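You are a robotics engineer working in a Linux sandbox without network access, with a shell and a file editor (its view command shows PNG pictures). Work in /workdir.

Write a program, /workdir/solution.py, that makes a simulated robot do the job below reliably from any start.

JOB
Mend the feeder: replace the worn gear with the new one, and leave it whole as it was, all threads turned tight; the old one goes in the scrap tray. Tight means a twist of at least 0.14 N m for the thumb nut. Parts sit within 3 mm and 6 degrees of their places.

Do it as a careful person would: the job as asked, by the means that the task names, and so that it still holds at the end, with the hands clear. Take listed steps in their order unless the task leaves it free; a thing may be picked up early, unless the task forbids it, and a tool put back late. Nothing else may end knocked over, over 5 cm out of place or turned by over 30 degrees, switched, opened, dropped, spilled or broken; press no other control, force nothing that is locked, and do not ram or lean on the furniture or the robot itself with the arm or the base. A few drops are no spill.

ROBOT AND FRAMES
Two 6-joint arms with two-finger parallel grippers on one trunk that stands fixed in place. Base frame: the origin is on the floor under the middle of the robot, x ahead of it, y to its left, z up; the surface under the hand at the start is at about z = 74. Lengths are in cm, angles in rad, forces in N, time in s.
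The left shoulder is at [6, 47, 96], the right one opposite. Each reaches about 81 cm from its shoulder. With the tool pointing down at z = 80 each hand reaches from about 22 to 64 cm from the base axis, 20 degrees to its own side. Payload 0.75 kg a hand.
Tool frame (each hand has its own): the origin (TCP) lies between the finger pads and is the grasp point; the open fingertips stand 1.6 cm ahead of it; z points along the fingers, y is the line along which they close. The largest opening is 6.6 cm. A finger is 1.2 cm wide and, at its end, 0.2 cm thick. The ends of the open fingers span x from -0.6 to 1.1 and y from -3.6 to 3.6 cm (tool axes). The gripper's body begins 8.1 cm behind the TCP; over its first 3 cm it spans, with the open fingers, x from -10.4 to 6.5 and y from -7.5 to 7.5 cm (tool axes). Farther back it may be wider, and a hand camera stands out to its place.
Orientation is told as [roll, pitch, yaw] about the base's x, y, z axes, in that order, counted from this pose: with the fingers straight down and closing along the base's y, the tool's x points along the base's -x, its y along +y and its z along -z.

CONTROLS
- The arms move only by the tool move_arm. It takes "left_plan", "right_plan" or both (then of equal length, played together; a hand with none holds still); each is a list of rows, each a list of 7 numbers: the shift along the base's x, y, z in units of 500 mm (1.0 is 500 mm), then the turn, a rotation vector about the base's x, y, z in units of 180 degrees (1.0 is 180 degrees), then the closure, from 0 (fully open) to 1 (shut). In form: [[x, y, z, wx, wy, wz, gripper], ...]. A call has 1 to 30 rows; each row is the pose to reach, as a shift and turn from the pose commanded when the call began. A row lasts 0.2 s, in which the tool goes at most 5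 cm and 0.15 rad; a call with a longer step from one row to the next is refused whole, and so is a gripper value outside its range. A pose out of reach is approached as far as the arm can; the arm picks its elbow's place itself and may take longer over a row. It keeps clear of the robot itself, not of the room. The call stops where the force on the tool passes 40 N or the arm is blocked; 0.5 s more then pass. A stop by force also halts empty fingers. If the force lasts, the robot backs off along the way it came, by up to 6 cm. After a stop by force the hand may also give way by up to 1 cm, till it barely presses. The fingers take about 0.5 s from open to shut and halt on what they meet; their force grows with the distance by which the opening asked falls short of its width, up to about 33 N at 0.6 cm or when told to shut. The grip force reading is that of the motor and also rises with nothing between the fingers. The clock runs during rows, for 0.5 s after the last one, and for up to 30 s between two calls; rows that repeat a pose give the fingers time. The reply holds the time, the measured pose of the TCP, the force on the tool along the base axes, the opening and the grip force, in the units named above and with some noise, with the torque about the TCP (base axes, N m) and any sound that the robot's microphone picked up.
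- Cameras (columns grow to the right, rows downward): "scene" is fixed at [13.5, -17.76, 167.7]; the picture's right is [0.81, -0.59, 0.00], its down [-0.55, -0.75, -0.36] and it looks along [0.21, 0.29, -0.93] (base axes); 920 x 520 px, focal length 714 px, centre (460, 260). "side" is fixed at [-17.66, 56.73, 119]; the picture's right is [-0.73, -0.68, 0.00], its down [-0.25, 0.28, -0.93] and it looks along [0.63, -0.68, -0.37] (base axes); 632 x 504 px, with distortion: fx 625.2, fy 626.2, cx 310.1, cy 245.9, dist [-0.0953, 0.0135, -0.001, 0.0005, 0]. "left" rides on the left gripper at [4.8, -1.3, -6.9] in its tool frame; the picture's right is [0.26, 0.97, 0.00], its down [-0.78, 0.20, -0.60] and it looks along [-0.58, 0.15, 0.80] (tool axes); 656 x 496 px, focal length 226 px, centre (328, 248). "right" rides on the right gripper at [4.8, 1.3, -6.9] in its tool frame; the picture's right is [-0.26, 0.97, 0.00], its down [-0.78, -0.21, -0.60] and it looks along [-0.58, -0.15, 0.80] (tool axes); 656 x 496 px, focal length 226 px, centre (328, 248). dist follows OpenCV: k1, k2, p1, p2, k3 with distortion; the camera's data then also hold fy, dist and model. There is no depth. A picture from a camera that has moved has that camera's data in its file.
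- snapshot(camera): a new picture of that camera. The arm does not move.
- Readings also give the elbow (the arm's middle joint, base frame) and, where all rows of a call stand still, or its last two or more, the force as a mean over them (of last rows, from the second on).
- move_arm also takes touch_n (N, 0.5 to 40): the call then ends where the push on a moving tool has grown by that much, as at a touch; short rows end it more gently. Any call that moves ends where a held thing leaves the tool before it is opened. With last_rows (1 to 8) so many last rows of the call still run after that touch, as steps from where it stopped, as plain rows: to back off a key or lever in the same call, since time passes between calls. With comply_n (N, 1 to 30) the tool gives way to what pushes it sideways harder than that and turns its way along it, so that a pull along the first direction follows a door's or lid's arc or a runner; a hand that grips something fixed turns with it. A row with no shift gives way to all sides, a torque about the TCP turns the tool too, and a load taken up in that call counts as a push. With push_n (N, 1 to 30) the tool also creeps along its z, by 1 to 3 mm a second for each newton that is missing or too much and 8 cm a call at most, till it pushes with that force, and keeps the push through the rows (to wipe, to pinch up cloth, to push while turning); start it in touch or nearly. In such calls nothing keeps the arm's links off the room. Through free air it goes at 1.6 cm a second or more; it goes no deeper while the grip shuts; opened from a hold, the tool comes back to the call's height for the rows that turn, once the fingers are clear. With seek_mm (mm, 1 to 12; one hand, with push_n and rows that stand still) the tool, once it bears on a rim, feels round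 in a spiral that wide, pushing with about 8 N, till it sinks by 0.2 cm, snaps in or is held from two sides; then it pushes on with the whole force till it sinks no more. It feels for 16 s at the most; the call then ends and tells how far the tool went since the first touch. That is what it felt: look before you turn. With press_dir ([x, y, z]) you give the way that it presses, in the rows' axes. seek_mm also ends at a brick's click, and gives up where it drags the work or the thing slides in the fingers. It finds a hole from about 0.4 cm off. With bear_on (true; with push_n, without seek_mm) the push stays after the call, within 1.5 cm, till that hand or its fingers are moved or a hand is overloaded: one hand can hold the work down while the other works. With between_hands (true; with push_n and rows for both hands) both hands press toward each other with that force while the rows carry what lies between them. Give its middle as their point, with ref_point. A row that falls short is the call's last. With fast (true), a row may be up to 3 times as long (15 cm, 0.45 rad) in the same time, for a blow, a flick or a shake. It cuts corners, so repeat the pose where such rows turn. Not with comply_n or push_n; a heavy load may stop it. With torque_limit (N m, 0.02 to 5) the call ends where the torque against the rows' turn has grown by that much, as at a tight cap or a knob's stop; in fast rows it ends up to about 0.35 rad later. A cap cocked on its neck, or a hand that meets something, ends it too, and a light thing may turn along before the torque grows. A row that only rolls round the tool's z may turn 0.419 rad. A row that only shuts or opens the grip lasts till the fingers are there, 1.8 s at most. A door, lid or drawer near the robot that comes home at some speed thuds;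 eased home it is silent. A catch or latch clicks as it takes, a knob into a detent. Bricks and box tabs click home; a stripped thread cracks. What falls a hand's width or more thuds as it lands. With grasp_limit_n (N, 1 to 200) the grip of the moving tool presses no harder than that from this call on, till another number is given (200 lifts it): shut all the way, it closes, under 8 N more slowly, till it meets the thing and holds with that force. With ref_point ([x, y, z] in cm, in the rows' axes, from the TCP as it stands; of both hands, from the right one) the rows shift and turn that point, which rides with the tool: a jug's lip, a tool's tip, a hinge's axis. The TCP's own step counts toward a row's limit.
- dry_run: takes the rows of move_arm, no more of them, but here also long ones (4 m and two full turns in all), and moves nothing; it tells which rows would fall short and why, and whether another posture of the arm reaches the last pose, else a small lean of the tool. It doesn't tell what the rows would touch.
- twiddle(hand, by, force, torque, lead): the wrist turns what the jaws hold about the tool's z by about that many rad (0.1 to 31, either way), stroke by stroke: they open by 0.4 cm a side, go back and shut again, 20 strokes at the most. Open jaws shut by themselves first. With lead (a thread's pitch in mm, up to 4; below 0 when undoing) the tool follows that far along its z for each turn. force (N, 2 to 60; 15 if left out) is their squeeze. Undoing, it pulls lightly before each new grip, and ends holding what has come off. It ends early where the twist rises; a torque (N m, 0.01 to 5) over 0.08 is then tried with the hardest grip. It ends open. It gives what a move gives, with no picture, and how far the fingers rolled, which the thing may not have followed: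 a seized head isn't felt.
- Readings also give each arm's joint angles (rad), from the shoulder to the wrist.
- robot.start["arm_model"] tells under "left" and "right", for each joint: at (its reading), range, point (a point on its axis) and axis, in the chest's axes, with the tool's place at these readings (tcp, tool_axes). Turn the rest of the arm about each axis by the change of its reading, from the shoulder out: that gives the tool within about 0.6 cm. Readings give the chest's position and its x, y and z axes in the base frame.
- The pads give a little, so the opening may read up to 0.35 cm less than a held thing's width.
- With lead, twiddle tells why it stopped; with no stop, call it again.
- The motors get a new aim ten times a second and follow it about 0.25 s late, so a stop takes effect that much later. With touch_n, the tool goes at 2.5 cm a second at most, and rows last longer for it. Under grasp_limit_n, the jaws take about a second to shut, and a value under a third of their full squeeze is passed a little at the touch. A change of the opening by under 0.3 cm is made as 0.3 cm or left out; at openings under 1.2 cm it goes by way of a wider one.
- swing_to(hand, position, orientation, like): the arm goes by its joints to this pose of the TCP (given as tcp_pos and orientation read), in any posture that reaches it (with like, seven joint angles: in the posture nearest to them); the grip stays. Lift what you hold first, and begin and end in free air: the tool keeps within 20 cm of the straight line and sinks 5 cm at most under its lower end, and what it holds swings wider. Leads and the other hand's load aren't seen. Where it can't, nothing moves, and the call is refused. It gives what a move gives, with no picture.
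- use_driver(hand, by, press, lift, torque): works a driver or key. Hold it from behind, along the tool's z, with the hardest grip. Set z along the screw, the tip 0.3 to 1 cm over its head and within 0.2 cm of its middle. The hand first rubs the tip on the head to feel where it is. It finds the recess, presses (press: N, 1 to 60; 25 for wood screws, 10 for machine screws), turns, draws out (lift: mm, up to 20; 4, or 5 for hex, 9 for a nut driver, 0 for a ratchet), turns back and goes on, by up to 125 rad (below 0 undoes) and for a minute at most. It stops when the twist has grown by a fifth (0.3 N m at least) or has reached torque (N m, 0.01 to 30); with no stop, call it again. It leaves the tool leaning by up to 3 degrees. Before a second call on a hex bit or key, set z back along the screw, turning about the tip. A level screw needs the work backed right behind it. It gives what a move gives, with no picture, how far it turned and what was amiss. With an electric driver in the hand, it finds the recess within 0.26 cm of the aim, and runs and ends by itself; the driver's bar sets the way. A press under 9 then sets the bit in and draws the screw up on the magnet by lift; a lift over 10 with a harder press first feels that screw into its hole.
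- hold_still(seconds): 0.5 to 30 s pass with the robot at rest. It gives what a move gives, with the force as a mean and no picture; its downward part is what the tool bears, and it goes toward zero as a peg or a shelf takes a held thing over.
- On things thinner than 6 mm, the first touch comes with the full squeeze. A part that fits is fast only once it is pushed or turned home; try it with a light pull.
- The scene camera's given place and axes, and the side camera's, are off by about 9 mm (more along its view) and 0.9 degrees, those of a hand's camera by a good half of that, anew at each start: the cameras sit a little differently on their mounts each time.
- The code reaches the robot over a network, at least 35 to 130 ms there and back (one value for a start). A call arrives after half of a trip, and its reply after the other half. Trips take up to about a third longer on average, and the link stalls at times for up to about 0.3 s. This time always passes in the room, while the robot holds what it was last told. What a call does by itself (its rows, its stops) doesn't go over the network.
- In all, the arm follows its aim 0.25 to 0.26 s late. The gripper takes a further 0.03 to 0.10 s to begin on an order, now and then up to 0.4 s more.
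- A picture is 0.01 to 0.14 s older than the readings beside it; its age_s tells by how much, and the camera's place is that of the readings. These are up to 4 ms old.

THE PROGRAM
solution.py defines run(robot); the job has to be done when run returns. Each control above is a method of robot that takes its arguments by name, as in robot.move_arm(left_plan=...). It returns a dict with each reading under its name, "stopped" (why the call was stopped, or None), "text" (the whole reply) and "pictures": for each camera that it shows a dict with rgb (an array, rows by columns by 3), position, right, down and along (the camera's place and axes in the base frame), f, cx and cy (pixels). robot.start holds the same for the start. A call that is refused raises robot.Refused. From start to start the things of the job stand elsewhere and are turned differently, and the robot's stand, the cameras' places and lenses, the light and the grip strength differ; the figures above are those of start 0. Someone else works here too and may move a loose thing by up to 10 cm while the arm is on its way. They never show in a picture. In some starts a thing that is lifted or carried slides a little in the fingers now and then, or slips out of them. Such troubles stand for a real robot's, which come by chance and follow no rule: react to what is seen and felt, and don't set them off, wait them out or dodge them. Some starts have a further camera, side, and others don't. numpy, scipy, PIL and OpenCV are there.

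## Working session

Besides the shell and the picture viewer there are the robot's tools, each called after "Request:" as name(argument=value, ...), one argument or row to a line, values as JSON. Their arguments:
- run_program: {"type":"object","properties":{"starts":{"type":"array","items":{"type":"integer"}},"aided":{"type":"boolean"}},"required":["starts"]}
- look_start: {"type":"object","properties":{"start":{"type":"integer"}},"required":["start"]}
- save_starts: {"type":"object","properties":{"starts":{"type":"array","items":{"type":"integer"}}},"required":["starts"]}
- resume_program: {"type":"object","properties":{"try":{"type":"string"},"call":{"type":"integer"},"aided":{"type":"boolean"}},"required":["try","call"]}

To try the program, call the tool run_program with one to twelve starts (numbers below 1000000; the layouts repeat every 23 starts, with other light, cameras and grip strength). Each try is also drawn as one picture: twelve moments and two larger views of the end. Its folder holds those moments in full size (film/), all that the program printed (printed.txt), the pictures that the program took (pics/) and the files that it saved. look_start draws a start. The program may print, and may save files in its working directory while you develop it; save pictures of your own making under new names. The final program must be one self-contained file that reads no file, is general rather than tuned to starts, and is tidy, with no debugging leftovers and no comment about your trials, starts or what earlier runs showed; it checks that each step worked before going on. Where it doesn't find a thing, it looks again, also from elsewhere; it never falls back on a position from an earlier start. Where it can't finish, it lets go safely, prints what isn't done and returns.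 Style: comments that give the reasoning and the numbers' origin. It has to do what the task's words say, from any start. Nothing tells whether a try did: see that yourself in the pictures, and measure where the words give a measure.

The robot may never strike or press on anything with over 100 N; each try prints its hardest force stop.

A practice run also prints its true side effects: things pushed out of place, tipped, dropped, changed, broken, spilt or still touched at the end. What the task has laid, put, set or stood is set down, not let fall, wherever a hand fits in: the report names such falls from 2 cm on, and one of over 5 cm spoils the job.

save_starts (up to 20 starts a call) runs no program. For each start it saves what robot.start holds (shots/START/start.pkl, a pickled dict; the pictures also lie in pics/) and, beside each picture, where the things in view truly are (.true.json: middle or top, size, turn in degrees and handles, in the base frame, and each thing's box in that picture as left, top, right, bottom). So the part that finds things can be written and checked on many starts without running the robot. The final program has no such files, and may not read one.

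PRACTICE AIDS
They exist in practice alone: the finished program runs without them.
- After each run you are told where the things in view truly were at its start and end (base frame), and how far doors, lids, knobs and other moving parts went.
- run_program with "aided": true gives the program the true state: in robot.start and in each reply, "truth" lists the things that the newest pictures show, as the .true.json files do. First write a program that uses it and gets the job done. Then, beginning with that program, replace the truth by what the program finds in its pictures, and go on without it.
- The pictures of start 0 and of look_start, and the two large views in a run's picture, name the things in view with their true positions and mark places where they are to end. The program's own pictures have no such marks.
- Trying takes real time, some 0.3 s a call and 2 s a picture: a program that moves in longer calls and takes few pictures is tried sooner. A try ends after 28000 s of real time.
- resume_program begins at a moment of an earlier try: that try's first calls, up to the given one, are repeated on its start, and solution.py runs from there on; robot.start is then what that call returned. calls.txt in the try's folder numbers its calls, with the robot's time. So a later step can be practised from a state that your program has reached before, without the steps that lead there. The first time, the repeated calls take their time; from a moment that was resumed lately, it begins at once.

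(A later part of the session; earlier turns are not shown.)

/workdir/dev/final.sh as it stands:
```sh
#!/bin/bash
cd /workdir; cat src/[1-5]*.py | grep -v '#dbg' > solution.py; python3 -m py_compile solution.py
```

```bash
cd /workdir; for s in 2078 2075 2072; do echo == $s; sed -n '/^CASE/,$p' runs/071_start$s/log.txt | grep '^CASE\|^RESULT\|^MISHAP\|^DRAW\|^stance\|^REPLAN\|^wiped\|^NOTE' | cut -c1-170; done
dev/final.sh; cp solution.py dev/final_072.py; rm -rf src_072; cp -r src src_072; awk 'length>120' solution.py; grep -nE 'dbg|LOG|KEEP|TRUTH|STATE' solution.py; wc -l solution.py; python3 -m pyflakes solution.py 2>&1 | head; diff dev/final_061.py solution.py
```

```text
== 2078
CASE far 63.00 0 ([52.1, -4.9, 74.4], 129.0, 0)
DRAW [-4.13 -1.67  0.  ] yaw 0.53 lean 0
wiped #252 p [ 8.06 -6.73  1.09] off  lean [-8.2 -8. ] B 6.6 F [9 5] tw -0.01 w 0.17 q2 1.06 lead [ -17  207 -410   11  211  -35]
stance cover yaw 128.59 lean 1.00 to axis 1.00 room 0.47 cost 6.65
RESULT True 84
wiped #372 p [-18.   -10.31   1.08] off  lean [19.1 -0.9] B 7.7 F [6 4] tw 0.11 w 0.29 q2 1.70 lead [-57  44 -95 -25  62 -39]
CASE trunk 22.50 15 ([23.3, -10.5, 74.4], 106.0, 0)
DRAW [3.19 3.15 0.  ] yaw -30.00 lean 0
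wiped #407 p [-14.76  -7.49   0.78] off  lean [-0.3 -0.8] B 7.3 F [-5 -7] tw -0.02 w 0.27 q2 1.68 lead [  26  -93  184   -2 -105   33]
stance cover yaw 106.12 lean 0.00 to axis 0.00 room 0.18 cost 7.95
RESULT True 82
wiped #520 p [11.83 -2.13  1.22] off  lean [-12.7 -12.2] B 6.9 F [-10 -11] tw -0.10 w 0.21 q2 0.66 lead [  -6 -266  542   -4 -291   -2]
CASE far 65.00 0 ([52.3, -2.3, 74.4], 131.0, 0)
DRAW [-3.42 -2.33  0.  ] yaw 30.58 lean 0
wiped #548 p [ 9.06 -4.64  1.23] off  lean [-13.1 -11.8] B 6.8 F [9 7] tw 0.03 w 0.19 q2 1.05 lead [  -8  194 -402   11  221  -29]
DRAW [-1.62 -4.15  0.  ] yaw 0.44 lean 0
wiped #572 p [ 8.34 -7.42  1.08] off  lean [-8.3 -7.7] B 7.3 F [7 9] tw -0.11 w 0.17 q2 1.05 lead [  19  189 -394   -2  218   17]
stance cover yaw -40.87 lean 1.00 to axis 1.00 room 1.80 cost 3.46
RESULT True 104
wiped #689 p [-19.24   3.74   0.99] off  lean [14.   0.6] B 6.8 F [7 9] tw 0.10 w 0.25 q2 1.01 lead [-116  177 -372  -22  216  -92]
CASE trunk 21.00 50 ([21.9, 3.7, 74.4], -40.0, 0)
stance cover yaw -39.26 lean 20.00 to axis 20.00 room 0.98 cost 13.42
stance cover yaw -90.19 lean 0.00 to axis 0.00 room 1.96 cost 0.00
NOTE 789 right stopped in row 2 (right hand): it sank and bears again, or is held from two sides; the commanded pose is now the measured one ['the right tool went since t
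RESULT True 102
== 2075
CASE far 63.00 0 ([50.2, 0.9, 74.4], 61.0, 0)
stance cover yaw -119.49 lean 23.22 to axis 23.22 room 0.10 cost 20.90
stance cover yaw 89.23 lean 0.00 to axis 0.00 room 1.50 cost 3.12
RESULT True 96
NOTE 415 left stopped in row 2 (left hand): it sank and bears again, or is held from two sides; the commanded pose is now the measured one ['the left tool went since the 
== 2072
CASE far 63.00 0 ([48.8, 0.6, 74.4], 47.0, 0)
DRAW [-2.12  3.41  0.  ] yaw 29.80 lean 0
wiped #237 p [  6.13 -11.86   0.95] off  lean [-6.5 11.3] B 6.8 F [ 8 -9] tw 0.07 w 0.28 q2 1.03 lead [   8  184 -384  -10  213   24]
stance cover yaw 46.40 lean 1.00 to axis 1.00 room 1.70 cost 0.47
RESULT True 88
wiped #363 p [-17.31 -15.49   0.74] off  lean [19.   0.7] B 8.0 F [ 6 -7] tw -0.11 w 0.32 q2 1.17 lead [ -52   71 -149  -21   90  -38]
CASE trunk 22.50 15 ([23.5, -0.4, 74.4], -74.0, 0)
DRAW [3.68 1.52 0.  ] yaw -0.00 lean 0
wiped #397 p [-14.24 -14.52   0.74] off  lean [0.1 0.8] B 7.2 F [-4  2] tw 0.08 w 0.32 q2 1.35 lead [62 -3 -5 -6 -1 73]
stance cover yaw -73.63 lean 0.00 to axis 0.00 room 0.32 cost 7.11
NOTE 443 left stopped in row 2 (left hand): it sank and bears again, or is held from two sides; the commanded pose is now the measured one ['the left tool went since the 
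RESULT True 81
wiped #508 p [ 10.43 -14.58   0.24] off  lean [-11.4  12.3] B 9.4 F [-13  15] tw -0.08 w 0.32 q2 0.65 lead [  -6 -318  558    3 -264   -9]
CASE far 65.00 0 ([47.6, 5.3, 74.4], 44.0, 0)
stance cover yaw 44.43 lean 0.00 to axis 0.00 room 1.29 cost 1.28
NOTE 557 left stopped in row 2 (left hand): it sank and bears again, or is held from two sides; the commanded pose is now the measured one ['the left tool went since the 
RESULT True 48
wiped #627 p [-18.5  -16.01   0.99] off  lean [18.9  1.6] B 7.2 F [ 7 -7] tw -0.14 w 0.24 q2 1.20 lead [ -62   84 -173  -27  108  -37]
CASE trunk 21.60 50 ([22.7, -1.0, 74.4], 140.0, 0)
stance cover yaw -39.37 lean 20.00 to axis 20.00 room 0.77 cost 14.73
stance cover yaw -88.95 lean 0.00 to axis 0.00 room 3.44 cost 0.01
RESULT True 103
1935 solution.py
python3.13: No module named pyflakes
174a175
> TRUNK = 26.0    # a low, upright tool is free beyond this x; the robot's guard of its trunk begins at 21 to 25
602a604
>     A part that has got to the very rim would leave a gap there, which an `earlier` bench fills.
608c610
<     def __init__(self, view):
---
>     def __init__(self, view, earlier=None):
620c622
<         self.top = top[rim:-rim, rim:-rim] > 0
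---
>         self.top = (top[rim:-rim, rim:-rim] > 0) | (earlier.top if earlier else False)
632,633c634,639
<         """How far points keep from what borders the top. That is taken to rise at 50 degrees, as the leaflet does."""
<         out = self.outside[self.cell(points)] - self.inland[self.cell(points)]
---
>         """How far points keep from what borders the top. That is taken to rise at 50 degrees, as the leaflet does.
> 
>         The near border doesn't count: there is only the trunk, which the robot guards by itself.
>         """
>         cells = self.cell(np.maximum(points, [TRUNK, -np.inf, -np.inf]))
>         out = self.outside[cells] - self.inland[cells]
656d661
< TRUNK = 26.0        # a low, upright tool is free beyond this x; the robot's guard of its trunk begins at 21 to 25
1056a1062,1067
>     def wipe(self, shift):
>         """Draw the tool along by this shift, bearing down lightly all the way."""
>         rows = [[*(shift * share / ROW_UNITS[:3]), 0, 0, 0, self.closure] for share in np.linspace(0, 1, 15)]
>         self.play(rows, push_n=4, press_dir=(-UP).tolist())
>         self.relax()
> 
1088a1100
> SIDEWAYS = 8 * DEG  # leaned more to a side, one finger meets the bench while the other passes over the cover
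1108c1120
<         self.active = None
---
>         self.active = self.first_bench = None
1151c1163
<         self.bench = Bench(view)
---
>         self.bench = Bench(view, self.first_bench)
1363c1375,1376
<         leans = (0, 12, 24) if hand.near_trunk(tools[0]) else (0,)      # each 6 degrees gain about 1 cm there
---
>         # Each 6 degrees gain about 1 cm at the trunk. The cover has too little height for that.
>         leans = (0, 12, 24) if name != 'cover' and hand.near_trunk(tools[0]) else (0,)
1475a1489,1527
>     def way_out(self, hand):
>         """A shift of 4 cm that keeps the cover on the bench and takes it clear of other things, towards a free spot."""
>         place, others = self.loose['cover'], self.bodies(but='cover')
>         face = place @ list(product(np.linspace(-1.7, 1.7, 4), np.linspace(-4.2, 4.2, 9), [0.5]))
> 
>         def gap(way):
>             swept = np.concatenate([face + share * way for share in np.linspace(0.25, 1, 13)])
>             return min(gap_between(swept, others), self.bench.inland[self.bench.cell(place.p + way)] - 3, 0.7)
> 
>         ways = (self.free_spots('cover', [hand]) - place.p) * [1, 1, 0]
>         return max((way for way in ways if 3.5 < length(way) < 4.5), key=gap)
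> 
>     def draw_out(self, hand):
>         """Draw the cover along the bench under the shut fingertips, which hold it better than the bench does."""
>         place, way = self.loose['cover'], self.way_out(hand)
>         top = [*place.p[:2], highest('cover', place) + TIP]
>         tools = [pointing_down(top, yaw * DEG) @ Pose([-PAD, 0, 0]) for yaw in sorted(range(-120, 121, 30), key=abs)]
>         self.tried.append(tools[0])
>         for lean, tool in product((0, 12, 24), tools):
>             tool = hand.leaned(tool.turned(turn([0, lean * DEG, 0]), [0, 0, TIP]))[0]
>             # In pressing, the command lies below the tool, and the robot's guard goes by the command.
>             if all(self.clearance(end, 0.2, but='cover') > 0.4 and hand.attains(end) and hand.allowed(end.shifted(-UP))
>                    for end in (tool, tool.shifted(way))):
>                 break
>         else:
>             raise Mishap('there is no room to draw the cover out')
>         hand.set_opening(PARTS['cover'].opening)
>         self.approach(hand, tool, 3.0)
>         self.spot(hand, self.see(hand), 'cover', 45)
>         tool = tool.shifted(self.loose['cover'].p - place.p)
>         hand.set_opening(0.2)
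>         hand.swing(hand.command)
>         hand.slide(tool.shifted(UP))
>         if hand.slide(tool.shifted(-0.6 * UP)) or hand.height > hand.height_at(tool) + 0.7:
>             raise Mishap('the fingertips did not meet the cover where they should')
>         hand.wipe(way)
>         hand.rise(1.5)
>         self.forget('cover')    # it may have turned or stayed behind
> 
1479a1532
>         The cover can only be taken across; where that isn't possible, or has failed twice, it is first drawn out.
1481a1535,1539
>         if name == 'cover':
>             tools = [tool for tool in tools if abs(hand.leaned(tool)[0].R[2, 1]) < SIDEWAYS and hand.allowed(tool)]
>             if not tools or len(self.tried_at(place.p)) == 2:
>                 self.draw_out(hand)
>                 return
```

Request:
run_program(
  starts=[2083,2084,2085,2086,2087,2088,2089,2090,2091,2092,2093,2094],
)

```text
start 2083: the program ran to its end; ended at 711 s after 660 calls; force stops 0; side effects: none; picture: runs/072_start2083/film.png
truly, at the start (base frame, cm): new gear middle [28.9, 1.9, 75.4], turned -96.0 degrees; feeder cover middle [41.0, -5.0, 81.6], turned -90.0 degrees; thumb nut middle [41.0, -8.3, 82.7], turned -90.0 degrees; feed wheel middle [41.0, -5.0, 83.2], turned -90.0 degrees; worn gear middle [41.0, -5.0, 80.0], turned -90.0 degrees; scrap tray top [41.9, 7.6, 74.4], turned -66.0 degrees; blue fuse middle [37.5, 25.2, 75.8], turned -90.0 degrees; terminal block middle [43.0, 25.2, 75.8], turned -90.0 degrees; red fuse middle [37.5, 30.8, 75.8], turned -90.0 degrees; scrap tray middle [41.9, 7.6, 75.1], turned -66.0 degrees; terminal block middle [43.0, 30.8, 75.8], turned -90.0 degrees; memory card middle [48.5, 28.0, 76.2], turned -90.0 degrees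; module stand middle [43.0, 28.0, 74.7], turned -90.0 degrees; spares dish middle [28.9, 1.9, 74.6], turned -96.0 degrees; feeder leaflet middle [65.1, -8.6, 87.3], turned -90.0 degrees; printer controller middle [43.5, 49.0, 76.5], turned -90.0 degrees
truly, at the end (base frame, cm): new gear middle [41.0, -5.0, 80.0], turned -97.0 degrees; feeder cover middle [41.0, -5.0, 81.6], turned -90.0 degrees; thumb nut middle [41.0, -8.3, 82.7], turned 78.0 degrees; feed wheel middle [41.0, -5.0, 83.2], turned -91.0 degrees; worn gear middle [41.9, 7.4, 75.4], turned -75.0 degrees; scrap tray top [41.9, 7.6, 74.4], turned -66.0 degrees; fan bridge middle [27.0, 49.0, 74.7], turned -87.0 degrees; red fuse middle [37.5, 30.8, 75.8], turned -90.0 degrees; printer controller middle [43.5, 49.0, 76.5], turned -90.0 degrees; terminal block middle [43.0, 30.8, 75.8], turned -90.0 degrees; blue fuse middle [37.5, 25.2, 75.8], turned -90.0 degrees; module stand middle [43.0, 28.0, 74.7], turned -90.0 degrees; terminal block middle [43.0, 25.2, 75.8], turned -90.0 degrees; memory card middle [48.5, 28.0, 76.2], turned -90.0 degrees; antistatic pad middle [44.0, 69.0, 74.3], turned -90.0 degrees; controller leaflet middle [67.4, 49.0, 87.3], turned -90.0 degrees

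start 2084: the program ran to its end; ended at 668 s after 626 calls; force stops 0; side effects: none; picture: runs/072_start2084/film.png
truly, at the start (base frame, cm): new gear middle [27.8, 19.8, 75.4], turned -103.0 degrees; feeder cover middle [36.0, 10.0, 81.6], turned -90.0 degrees; thumb nut middle [36.0, 6.7, 82.7], turned -90.0 degrees; feed wheel middle [36.0, 10.0, 83.2], turned -90.0 degrees; worn gear middle [36.0, 10.0, 80.0], turned -90.0 degrees; scrap tray top [37.1, -6.3, 74.4], turned -55.0 degrees; scrap tray middle [37.1, -6.3, 75.1], turned -55.0 degrees; terminal block middle [38.0, 40.2, 75.8], turned -90.0 degrees; memory card middle [43.5, 43.0, 76.2], turned -90.0 degrees; blue fuse middle [32.5, 40.2, 75.8], turned -90.0 degrees; feeder leaflet middle [59.0, 15.4, 87.3], turned -87.0 degrees; terminal block middle [38.0, 45.8, 75.8], turned -90.0 degrees; module stand middle [38.0, 43.0, 74.7], turned -90.0 degrees; red fuse middle [32.5, 45.8, 75.8], turned -90.0 degrees; spares dish middle [27.8, 19.8, 74.6], turned -103.0 degrees
truly, at the end (base frame, cm): new gear middle [36.0, 10.0, 80.0], turned -103.0 degrees; feeder cover middle [36.0, 10.0, 81.6], turned -90.0 degrees; thumb nut middle [36.0, 6.7, 82.7], turned -150.0 degrees; feed wheel middle [36.0, 10.0, 83.2], turned -90.0 degrees; worn gear middle [36.5, -5.3, 75.4], turned -60.0 degrees; scrap tray top [37.1, -6.3, 74.4], turned -55.0 degrees; red fuse middle [32.5, 45.8, 75.8], turned -90.0 degrees; blue fuse middle [32.5, 40.2, 75.8], turned -90.0 degrees; terminal block middle [38.0, 45.8, 75.8], turned -90.0 degrees; terminal block middle [38.0, 40.2, 75.8], turned -90.0 degrees; module stand middle [38.0, 43.0, 74.7], turned -90.0 degrees; memory card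 middle [43.5, 43.0, 76.2], turned -90.0 degrees; fan bridge middle [22.0, 64.0, 74.7], turned -87.0 degrees; spares dish middle [27.8, 19.8, 74.6], turned -103.0 degrees; printer controller middle [38.5, 64.0, 76.5], turned -90.0 degrees; controller leaflet middle [62.4, 64.0, 87.3], turned -90.0 degrees
Trying again: the thumb nut is not where it was.

start 2085: the program ran to its end; ended at 680 s after 619 calls; force stops 0; side effects: none; picture: runs/072_start2085/film.png
truly, at the start (base frame, cm): new gear middle [28.1, 27.2, 75.4], turned -78.0 degrees; feeder cover middle [41.0, 15.0, 81.6], turned -90.0 degrees; thumb nut middle [41.0, 11.7, 82.7], turned -90.0 degrees; feed wheel middle [41.0, 15.0, 83.2], turned -90.0 degrees; worn gear middle [41.0, 15.0, 80.0], turned -90.0 degrees; scrap tray top [36.5, -1.5, 74.4], turned -64.0 degrees; scrap tray middle [36.5, -1.5, 75.1], turned -64.0 degrees; blue fuse middle [37.5, 45.2, 75.8], turned -90.0 degrees; terminal block middle [43.0, 45.2, 75.8], turned -90.0 degrees; spares dish middle [28.1, 27.2, 74.6], turned -78.0 degrees; red fuse middle [37.5, 50.8, 75.8], turned -90.0 degrees; terminal block middle [43.0, 50.8, 75.8], turned -90.0 degrees; feeder leaflet middle [63.6, 17.1, 87.3], turned -82.0 degrees; module stand middle [43.0, 48.0, 74.7], turned -90.0 degrees; memory card middle [48.5, 48.0, 76.2], turned -90.0 degrees
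truly, at the end (base frame, cm): new gear middle [41.0, 15.0, 80.0], turned -77.0 degrees; feeder cover middle [41.0, 14.9, 81.6], turned -90.0 degrees; thumb nut middle [41.0, 11.7, 82.7], turned -178.0 degrees; feed wheel middle [41.0, 15.0, 83.2], turned -89.0 degrees; worn gear middle [36.4, -1.6, 75.4], turned -89.0 degrees; scrap tray top [36.5, -1.5, 74.4], turned -64.0 degrees; blue fuse middle [37.5, 45.2, 75.8], turned -90.0 degrees; red fuse middle [37.5, 50.8, 75.8], turned -90.0 degrees; terminal block middle [43.0, 45.2, 75.8], turned -90.0 degrees; terminal block middle [43.0, 50.8, 75.8], turned -90.0 degrees; module stand middle [43.0, 48.0, 74.7], turned -90.0 degrees; memory card middle [48.5, 48.0, 76.2], turned -90.0 degrees; spares dish middle [28.1, 27.2, 74.6], turned -78.0 degrees; fan bridge middle [27.0, 69.0, 74.7], turned -87.0 degrees; printer controller middle [43.5, 69.0, 76.5], turned -90.0 degrees

start 2086: the program ran to its end; ended at 788 s after 682 calls; force stops 0; side effects: none; picture: runs/072_start2086/film.png
truly, at the start (base frame, cm): new gear middle [41.0, 13.2, 75.4], turned -97.0 degrees; feeder cover middle [46.0, -5.0, 81.6], turned -90.0 degrees; thumb nut middle [46.0, -8.3, 82.7], turned -90.0 degrees; feed wheel middle [46.0, -5.0, 83.2], turned -90.0 degrees; worn gear middle [46.0, -5.0, 80.0], turned -90.0 degrees; scrap tray top [36.5, -4.7, 74.4], turned -72.0 degrees; spares dish middle [41.0, 13.2, 74.6], turned -97.0 degrees; scrap tray middle [36.5, -4.7, 75.1], turned -72.0 degrees; blue fuse middle [42.5, 25.2, 75.8], turned -90.0 degrees; terminal block middle [48.0, 25.2, 75.8], turned -90.0 degrees; red fuse middle [42.5, 30.8, 75.8], turned -90.0 degrees; module stand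 middle [48.0, 28.0, 74.7], turned -90.0 degrees; terminal block middle [48.0, 30.8, 75.8], turned -90.0 degrees; memory card middle [53.5, 28.0, 76.2], turned -90.0 degrees; feeder leaflet middle [67.7, -7.6, 87.3], turned -76.0 degrees
truly, at the end (base frame, cm): new gear middle [46.0, -5.0, 80.0], turned -102.0 degrees; feeder cover middle [46.0, -5.0, 81.6], turned -90.0 degrees; thumb nut middle [46.0, -8.3, 82.7], turned 62.0 degrees; feed wheel middle [46.0, -5.0, 83.2], turned -103.0 degrees; worn gear middle [36.5, -4.6, 75.4], turned -159.0 degrees; scrap tray top [36.5, -4.7, 74.4], turned -72.0 degrees; fan bridge middle [32.0, 49.0, 74.7], turned -87.0 degrees; red fuse middle [42.5, 30.8, 75.8], turned -90.0 degrees; printer controller middle [48.5, 49.0, 76.5], turned -90.0 degrees; blue fuse middle [42.5, 25.2, 75.8], turned -90.0 degrees; terminal block middle [48.0, 30.8, 75.8], turned -90.0 degrees; module stand middle [48.0, 28.0, 74.7], turned -90.0 degrees; terminal block middle [48.0, 25.2, 75.8], turned -90.0 degrees; memory card middle [53.5, 28.0, 76.2], turned -90.0 degrees; spares dish middle [41.0, 13.3, 74.6], turned -97.0 degrees

start 2087: the program ran to its end; ended at 724 s after 664 calls; force stops 0; side effects: none; picture: runs/072_start2087/film.png
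truly, at the start (base frame, cm): new gear middle [32.7, 19.2, 75.4], turned -60.0 degrees; feeder cover middle [41.0, 10.0, 81.6], turned -90.0 degrees; thumb nut middle [41.0, 6.7, 82.7], turned -90.0 degrees; feed wheel middle [41.0, 10.0, 83.2], turned -90.0 degrees; worn gear middle [41.0, 10.0, 80.0], turned -90.0 degrees; scrap tray top [45.5, -1.1, 74.4], turned -65.0 degrees; spares dish middle [32.7, 19.2, 74.6], turned -60.0 degrees; blue fuse middle [37.5, 40.2, 75.8], turned -90.0 degrees; terminal block middle [43.0, 40.2, 75.8], turned -90.0 degrees; scrap tray middle [45.5, -1.1, 75.1], turned -65.0 degrees; red fuse middle [37.5, 45.8, 75.8], turned -90.0 degrees; memory card middle [48.5, 43.0, 76.2], turned -90.0 degrees; module stand middle [43.0, 43.0, 74.7], turned -90.0 degrees; terminal block middle [43.0, 45.8, 75.8], turned -90.0 degrees; feeder leaflet middle [66.4, 12.4, 87.3], turned -90.0 degrees
truly, at the end (base frame, cm): new gear middle [41.0, 10.0, 80.0], turned -59.0 degrees; feeder cover middle [41.0, 10.0, 81.6], turned -90.0 degrees; thumb nut middle [41.0, 6.7, 82.7], turned 171.0 degrees; feed wheel middle [41.0, 10.0, 83.2], turned -89.0 degrees; worn gear middle [44.7, -0.1, 75.4], turned 151.0 degrees; scrap tray top [45.5, -1.1, 74.4], turned -65.0 degrees; red fuse middle [37.5, 45.8, 75.8], turned -90.0 degrees; blue fuse middle [37.5, 40.2, 75.8], turned -90.0 degrees; terminal block middle [43.0, 45.8, 75.8], turned -90.0 degrees; terminal block middle [43.0, 40.2, 75.8], turned -90.0 degrees; module stand middle [43.0, 43.0, 74.7], turned -90.0 degrees; memory card middle [48.5, 43.0, 76.2], turned -90.0 degrees; fan bridge middle [27.0, 64.0, 74.7], turned -87.0 degrees; spares dish middle [32.8, 19.2, 74.6],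 turned -60.0 degrees; printer controller middle [43.5, 64.0, 76.5], turned -90.0 degrees

start 2088: the program ran to its end; ended at 723 s after 697 calls; force stops 0; side effects: none; picture: runs/072_start2088/film.png
truly, at the start (base frame, cm): new gear middle [44.9, 24.4, 75.4], turned -72.0 degrees; feeder cover middle [46.0, 10.0, 81.6], turned -90.0 degrees; thumb nut middle [46.0, 6.7, 82.7], turned -90.0 degrees; feed wheel middle [46.0, 10.0, 83.2], turned -90.0 degrees; worn gear middle [46.0, 10.0, 80.0], turned -90.0 degrees; scrap tray top [49.6, -5.3, 74.4], turned -122.0 degrees; scrap tray middle [49.6, -5.3, 75.1], turned -122.0 degrees; spares dish middle [44.9, 24.4, 74.6], turned -72.0 degrees; blue fuse middle [42.5, 40.2, 75.8], turned -90.0 degrees; terminal block middle [48.0, 40.2, 75.8], turned -90.0 degrees; red fuse middle [42.5, 45.8, 75.8], turned -90.0 degrees; terminal block middle [48.0, 45.8, 75.8], turned -90.0 degrees; module stand middle [48.0, 43.0, 74.7], turned -90.0 degrees; memory card middle [53.5, 43.0, 76.2], turned -90.0 degrees
truly, at the end (base frame, cm): new gear middle [46.0, 10.0, 80.0], turned -71.0 degrees; feeder cover middle [46.0, 10.0, 81.6], turned -90.0 degrees; thumb nut middle [46.0, 6.7, 82.7], turned 171.0 degrees; feed wheel middle [46.0, 10.0, 83.2], turned -88.0 degrees; worn gear middle [48.8, -6.1, 75.4], turned -116.0 degrees; scrap tray top [49.7, -5.3, 74.4], turned -122.0 degrees; red fuse middle [42.5, 45.8, 75.8], turned -90.0 degrees; blue fuse middle [42.5, 40.2, 75.8], turned -90.0 degrees; terminal block middle [48.0, 45.8, 75.8], turned -90.0 degrees; terminal block middle [48.0, 40.2, 75.8], turned -90.0 degrees; fan bridge middle [32.0, 64.0, 74.7], turned -87.0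 degrees; module stand middle [48.0, 43.0, 74.7], turned -90.0 degrees; memory card middle [53.5, 43.0, 76.2], turned -90.0 degrees; spares dish middle [44.9, 24.4, 74.6], turned -72.0 degrees; printer controller middle [48.5, 64.0, 76.5], turned -90.0 degrees

start 2089: the program ran to its end; ended at 697 s after 664 calls; force stops 0; side effects: none; picture: runs/072_start2089/film.png
truly, at the start (base frame, cm): new gear middle [35.1, 22.7, 75.4], turned -53.0 degrees; feeder cover middle [46.0, 10.0, 81.6], turned -90.0 degrees; thumb nut middle [46.0, 6.7, 82.7], turned -90.0 degrees; feed wheel middle [46.0, 10.0, 83.2], turned -90.0 degrees; worn gear middle [46.0, 10.0, 80.0], turned -90.0 degrees; scrap tray top [33.5, 7.7, 74.4], turned 58.0 degrees; scrap tray middle [33.5, 7.7, 75.1], turned 58.0 degrees; spares dish middle [35.1, 22.7, 74.6], turned -53.0 degrees; feeder leaflet middle [64.0, 9.2, 87.3], turned -92.0 degrees; blue fuse middle [42.5, 40.2, 75.8], turned -90.0 degrees; terminal block middle [48.0, 40.2, 75.8], turned -90.0 degrees; red fuse middle [42.5, 45.8, 75.8], turned -90.0 degrees; module stand middle [48.0, 43.0, 74.7], turned -90.0 degrees; terminal block middle [48.0, 45.8, 75.8], turned -90.0 degrees; memory card middle [53.5, 43.0, 76.2], turned -90.0 degrees
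truly, at the end (base frame, cm): new gear middle [46.0, 10.0, 80.0], turned -53.0 degrees; feeder cover middle [46.0, 10.0, 81.6], turned -90.0 degrees; thumb nut middle [46.0, 6.7, 82.7], turned -174.0 degrees; feed wheel middle [46.0, 10.0, 83.2], turned -105.0 degrees; worn gear middle [33.5, 7.5, 75.4], turned -99.0 degrees; scrap tray top [33.5, 7.7, 74.4], turned 58.0 degrees; red fuse middle [42.5, 45.8, 75.8], turned -90.0 degrees; blue fuse middle [42.5, 40.2, 75.8], turned -90.0 degrees; terminal block middle [48.0, 45.8, 75.8], turned -90.0 degrees; terminal block middle [48.0, 40.2, 75.8], turned -90.0 degrees; fan bridge middle [32.0, 64.0, 74.7], turned -87.0 degrees; module stand middle [48.0, 43.0, 74.7], turned -90.0 degrees; spares dish middle [35.1, 22.7, 74.6], turned -53.0 degrees; memory card middle [53.5, 43.0, 76.2], turned -90.0 degrees; printer controller middle [48.5, 64.0, 76.5], turned -90.0 degrees
Trying again: the feed wheel is not where it was.

start 2090: the program ran to its end; ended at 760 s after 658 calls; force stops 0; side effects: none; picture: runs/072_start2090/film.png
truly, at the start (base frame, cm): new gear middle [35.3, 14.2, 75.4], turned -120.0 degrees; feeder cover middle [46.0, 10.0, 81.6], turned -90.0 degrees; thumb nut middle [46.0, 6.7, 82.7], turned -90.0 degrees; feed wheel middle [46.0, 10.0, 83.2], turned -90.0 degrees; worn gear middle [46.0, 10.0, 80.0], turned -90.0 degrees; scrap tray top [51.8, -1.9, 74.4], turned -93.0 degrees; spares dish middle [35.3, 14.2, 74.6], turned -120.0 degrees; scrap tray middle [51.8, -1.9, 75.1], turned -93.0 degrees; blue fuse middle [42.5, 40.2, 75.8], turned -90.0 degrees; feeder leaflet middle [68.6, 2.8, 87.3], turned -91.0 degrees; terminal block middle [48.0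, 40.2, 75.8], turned -90.0 degrees
truly, at the end (base frame, cm): new gear middle [46.0, 10.0, 80.0], turned -120.0 degrees; feeder cover middle [46.0, 10.0, 81.6], turned -90.0 degrees; thumb nut middle [46.0, 6.7, 82.7], turned -148.0 degrees; feed wheel middle [46.0, 10.0, 83.2], turned -89.0 degrees; worn gear middle [50.8, -2.6, 75.4], turned -105.0 degrees; scrap tray top [51.8, -1.9, 74.4], turned -93.0 degrees; red fuse middle [42.5, 45.8, 75.8], turned -90.0 degrees; blue fuse middle [42.5, 40.2, 75.8], turned -90.0 degrees; fan bridge middle [32.0, 64.0, 74.7], turned -87.0 degrees; terminal block middle [48.0, 45.8, 75.8], turned -90.0 degrees; terminal block middle [48.0, 40.2, 75.8], turned -90.0 degrees; module stand middle [48.0, 43.0, 74.7], turned -90.0 degrees; memory card middle [53.5, 43.0, 76.2], turned -90.0 degrees; printer controller middle [48.5, 64.0, 76.5], turned -90.0 degrees; spares dish middle [35.2, 14.2, 74.6], turned -120.0 degrees

start 2091: the program ran to its end; ended at 749 s after 685 calls; force stops 0; side effects: none; picture: runs/072_start2091/film.png
truly, at the start (base frame, cm): new gear middle [45.1, 16.6, 75.4], turned -121.0 degrees; feeder cover middle [46.0, 5.0, 81.6], turned -90.0 degrees; thumb nut middle [46.0, 1.7, 82.7], turned -90.0 degrees; feed wheel middle [46.0, 5.0, 83.2], turned -90.0 degrees; worn gear middle [46.0, 5.0, 80.0], turned -90.0 degrees; scrap tray top [32.7, -4.5, 74.4], turned -102.0 degrees; scrap tray middle [32.7, -4.5, 75.1], turned -102.0 degrees; blue fuse middle [42.5, 35.2, 75.8], turned -90.0 degrees; spares dish middle [45.1, 16.6, 74.6], turned -121.0 degrees; terminal block middle [48.0, 35.2, 75.8], turned -90.0 degrees; red fuse middle [42.5, 40.8, 75.8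], turned -90.0 degrees; terminal block middle [48.0, 40.8, 75.8], turned -90.0 degrees; module stand middle [48.0, 38.0, 74.7], turned -90.0 degrees; memory card middle [53.5, 38.0, 76.2], turned -90.0 degrees; feeder leaflet middle [67.9, -0.1, 87.3], turned -95.0 degrees
truly, at the end (base frame, cm): new gear middle [46.0, 5.0, 80.0], turned -122.0 degrees; feeder cover middle [45.9, 5.0, 81.6], turned -90.0 degrees; thumb nut middle [46.0, 1.7, 82.7], turned 81.0 degrees; feed wheel middle [46.0, 5.0, 83.2], turned -90.0 degrees; worn gear middle [32.6, -5.0, 75.4], turned -89.0 degrees; scrap tray top [32.6, -5.1, 74.4], turned -104.0 degrees; red fuse middle [42.5, 40.8, 75.8], turned -90.0 degrees; fan bridge middle [32.0, 59.0, 74.7], turned -87.0 degrees; blue fuse middle [42.5, 35.2, 75.8], turned -90.0 degrees; terminal block middle [48.0, 40.8, 75.8], turned -90.0 degrees; terminal block middle [48.0, 35.2, 75.8], turned -90.0 degrees; module stand middle [48.0, 38.0, 74.7], turned -90.0 degrees; printer controller middle [48.5, 59.0, 76.5], turned -90.0 degrees; memory card middle [53.5, 38.0, 76.2], turned -90.0 degrees; spares dish middle [45.0, 16.6, 74.6], turned -121.0 degrees
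Trying again: the thumb nut slipped out of the fingers.
Trying again: the thumb nut is not where it was.

start 2092: the program ran to its end; ended at 731 s after 706 calls; force stops 0; side effects: none; picture: runs/072_start2092/film.png
truly, at the start (base frame, cm): new gear middle [33.4, 16.1, 75.4], turned -73.0 degrees; feeder cover middle [46.0, 10.0, 81.6], turned -90.0 degrees; thumb nut middle [46.0, 6.7, 82.7], turned -90.0 degrees; feed wheel middle [46.0, 10.0, 83.2], turned -90.0 degrees; worn gear middle [46.0, 10.0, 80.0], turned -90.0 degrees; scrap tray top [50.2, -1.9, 74.4], turned 55.0 degrees; scrap tray middle [50.2, -1.9, 75.1], turned 55.0 degrees; spares dish middle [33.4, 16.1, 74.6], turned -73.0 degrees; blue fuse middle [42.5, 40.2, 75.8], turned -90.0 degrees; terminal block middle [48.0, 40.2, 75.8], turned -90.0 degrees; red fuse middle [42.5, 45.8, 75.8], turned -90.0 degrees; terminal block middle [48.0, 45.8, 75.8], turned -90.0 degrees; module stand middle [48.0, 43.0, 74.7], turned -90.0 degrees; memory card middle [53.5, 43.0, 76.2], turned -90.0 degrees; feeder leaflet middle [71.4, 14.5, 87.3], turned -89.0 degrees
truly, at the end (base frame, cm): new gear middle [46.0, 10.0, 80.0], turned -73.0 degrees; feeder cover middle [46.0, 10.0, 81.6], turned -90.0 degrees; thumb nut middle [46.0, 6.7, 82.7], turned -148.0 degrees; feed wheel middle [46.0, 10.0, 83.2], turned -89.0 degrees; worn gear middle [49.6, -2.6, 75.4], turned -105.0 degrees; scrap tray top [50.2, -1.9, 74.4], turned 55.0 degrees; red fuse middle [42.5, 45.8, 75.8], turned -90.0 degrees; blue fuse middle [42.5, 40.2, 75.8], turned -90.0 degrees; terminal block middle [48.0, 45.8, 75.8], turned -90.0 degrees; terminal block middle [48.0, 40.2, 75.8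], turned -90.0 degrees; module stand middle [48.0, 43.0, 74.7], turned -90.0 degrees; memory card middle [53.5, 43.0, 76.2], turned -90.0 degrees; printer controller middle [48.5, 64.0, 76.5], turned -90.0 degrees; spares dish middle [33.4, 16.1, 74.6], turned -73.0 degrees

start 2093: the program ran to its end; ended at 827 s after 751 calls; force stops 0; side effects: none; picture: runs/072_start2093/film.png
truly, at the start (base frame, cm): new gear middle [28.9, 13.4, 75.4], turned -53.0 degrees; feeder cover middle [41.0, 5.0, 81.6], turned -90.0 degrees; thumb nut middle [41.0, 1.7, 82.7], turned -90.0 degrees; feed wheel middle [41.0, 5.0, 83.2], turned -90.0 degrees; worn gear middle [41.0, 5.0, 80.0], turned -90.0 degrees; scrap tray top [41.4, -10.9, 74.4], turned -109.0 degrees; scrap tray middle [41.4, -10.9, 75.1], turned -109.0 degrees; spares dish middle [28.9, 13.4, 74.6], turned -53.0 degrees; feeder leaflet middle [62.1, 1.6, 87.3], turned -91.0 degrees; blue fuse middle [37.5, 35.2, 75.8], turned -90.0 degrees; terminal block middle [43.0, 35.2, 75.8], turned -90.0 degrees; red fuse middle [37.5, 40.8, 75.8], turned -90.0 degrees; module stand middle [43.0, 38.0, 74.7], turned -90.0 degrees; terminal block middle [43.0, 40.8, 75.8], turned -90.0 degrees; memory card middle [48.5, 38.0, 76.2], turned -90.0 degrees
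truly, at the end (base frame, cm): new gear middle [41.0, 5.0, 80.0], turned -54.0 degrees; feeder cover middle [41.0, 5.0, 81.6], turned -90.0 degrees; thumb nut middle [41.0, 1.7, 82.7], turned -101.0 degrees; feed wheel middle [41.0, 5.0, 83.2], turned -91.0 degrees; worn gear middle [41.8, -11.0, 75.4], turned -99.0 degrees; scrap tray top [41.4, -10.9, 74.4], turned -109.0 degrees; red fuse middle [37.5, 40.8, 75.8], turned -90.0 degrees; blue fuse middle [37.5, 35.2, 75.8], turned -90.0 degrees; terminal block middle [43.0, 40.8, 75.8], turned -90.0 degrees; fan bridge middle [27.0, 59.0, 74.7], turned -87.0 degrees; terminal block middle [43.0, 35.2, 75.8], turned -90.0 degrees; module stand middle [43.0, 38.0, 74.7], turned -90.0 degrees; memory card middle [48.5, 38.0, 76.2], turned -90.0 degrees; printer controller middle [43.5, 59.0, 76.5], turned -90.0 degrees; spares dish middle [28.9, 13.4, 74.6], turned -53.0 degrees; stepper driver middle [38.5, 76.6, 75.7], turned -86.0 degrees
Trying again: the thumb nut is not where it was.

start 2094: the program ran to its end; ended at 751 s after 717 calls; force stops 0; side effects: none; picture: runs/072_start2094/film.png
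truly, at the start (base frame, cm): new gear middle [54.4, 24.4, 75.4], turned -99.0 degrees; feeder cover middle [51.0, 10.0, 81.6], turned -90.0 degrees; thumb nut middle [51.0, 6.7, 82.7], turned -90.0 degrees; feed wheel middle [51.0, 10.0, 83.2], turned -90.0 degrees; worn gear middle [51.0, 10.0, 80.0], turned -90.0 degrees; scrap tray top [39.7, 18.2, 74.4], turned 70.0 degrees; blue fuse middle [47.5, 40.2, 75.8], turned -90.0 degrees; scrap tray middle [39.7, 18.2, 75.1], turned 70.0 degrees; terminal block middle [53.0, 40.2, 75.8], turned -90.0 degrees; red fuse middle [47.5, 45.8, 75.8], turned -90.0 degrees; spares dish middle [54.4, 24.4, 74.6], turned -99.0 degrees; terminal block middle [53.0, 45.8, 75.8], turned -90.0 degrees; module stand middle [53.0, 43.0, 74.7], turned -90.0 degrees; memory card middle [58.5, 43.0, 76.2], turned -90.0 degrees
truly, at the end (base frame, cm): new gear middle [51.0, 10.0, 80.0], turned -100.0 degrees; feeder cover middle [50.9, 10.0, 81.6], turned -90.0 degrees; thumb nut middle [51.0, 6.7, 82.7], turned 169.0 degrees; feed wheel middle [51.0, 10.0, 83.2], turned -89.0 degrees; worn gear middle [39.5, 18.1, 75.4], turned -86.0 degrees; scrap tray top [39.7, 18.2, 74.4], turned 70.0 degrees; red fuse middle [47.5, 45.8, 75.8], turned -90.0 degrees; blue fuse middle [47.5, 40.2, 75.8], turned -90.0 degrees; fan bridge middle [37.0, 64.0, 74.7], turned -87.0 degrees; terminal block middle [53.0, 45.8, 75.8], turned -90.0 degrees; terminal block middle [53.0, 40.2, 75.8], turned -90.0 degrees; module stand middle [53.0, 43.0, 74.7], turned -90.0 degrees; scrap tray middle [39.7, 18.2, 75.1], turned 70.0 degrees; memory card middle [58.5, 43.0, 76.2], turned -90.0 degrees; spares dish middle [54.4, 24.4, 74.6], turned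 -99.0 degrees; printer controller middle [53.5, 64.0, 76.5], turned -90.0 degrees
```

```bash
cd /workdir && cmp solution.py dev/final_072.py && echo same && wc -l solution.py && python -m py_compile solution.py && echo compiles && ls runs | tail -15 && ls runs/072_start2091 && grep -nE "open\(|pickle|\.json|truth|np\.load|imread|imwrite" solution.py | head
```

```text
same
1935 solution.py
compiles
071_start2074
071_start2075
071_start2078
072_start2083
072_start2084
072_start2085
072_start2086
072_start2087
072_start2088
072_start2089
072_start2090
072_start2091
072_start2092
072_start2093
072_start2094
calls.txt
film
film.png
pics
printed.txt
solution.py
```

View /workdir/runs/072_start2091/film.png

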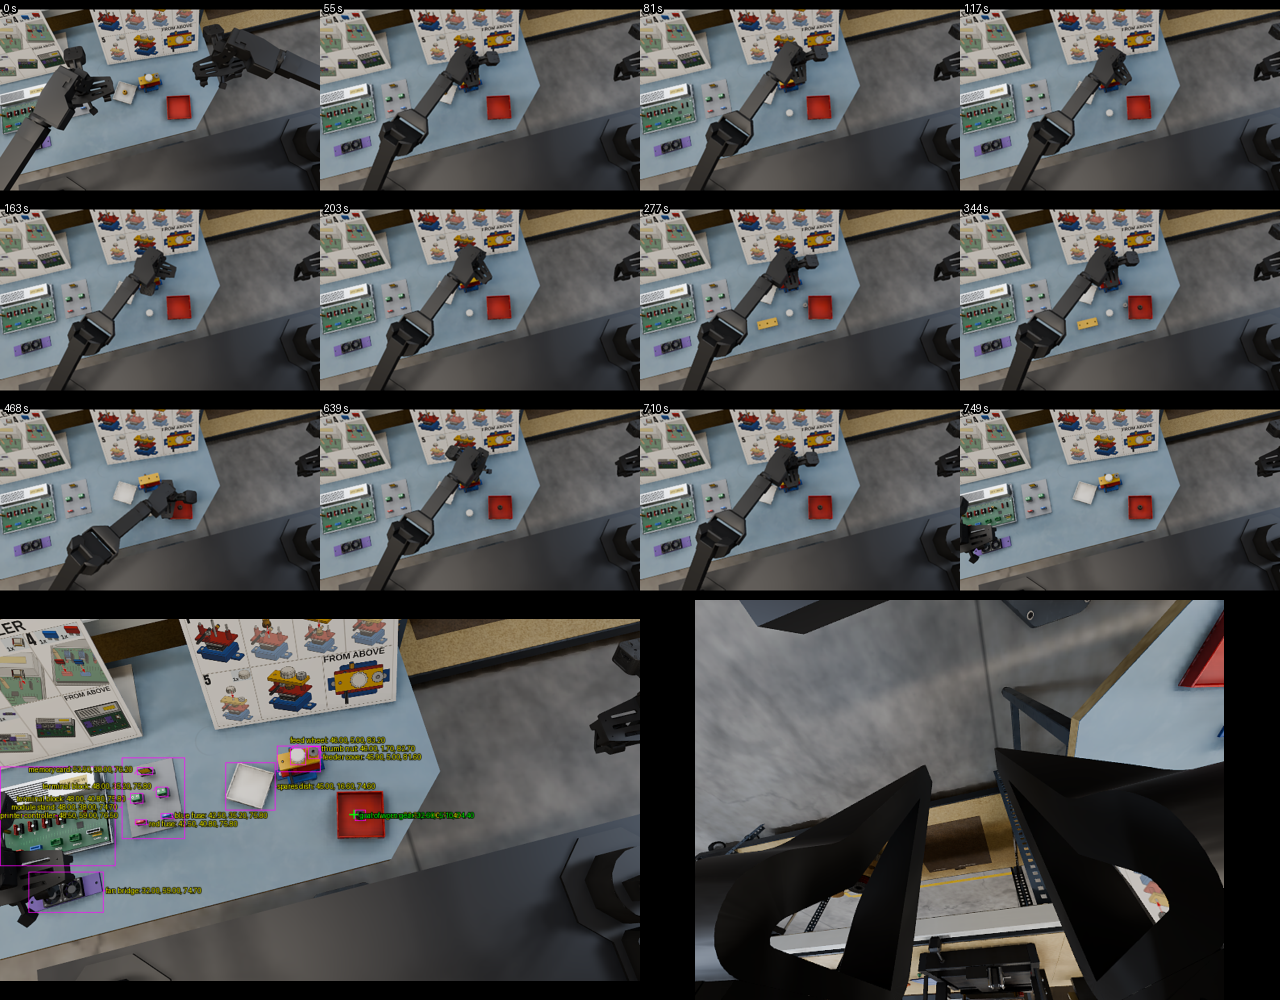

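```bash
cd /workdir && for s in 2083 2084 2085 2086 2087 2088 2089 2090 2091 2092 2093 2094; do echo "== $s $(cmp -s runs/072_start$s/solution.py solution.py && echo 'same program')"; cat runs/072_start$s/printed.txt | cut -c1-200 | head -20; done
```

```text
== 2083 same program
== 2084 same program
Trying again: the thumb nut is not where it was.
== 2085 same program
== 2086 same program
== 2087 same program
== 2088 same program
== 2089 same program
Trying again: the feed wheel is not where it was.
== 2090 same program
== 2091 same program
Trying again: the thumb nut slipped out of the fingers.
Trying again: the thumb nut is not where it was.
== 2092 same program
== 2093 same program
Trying again: the thumb nut is not where it was.
== 2094 same program
```

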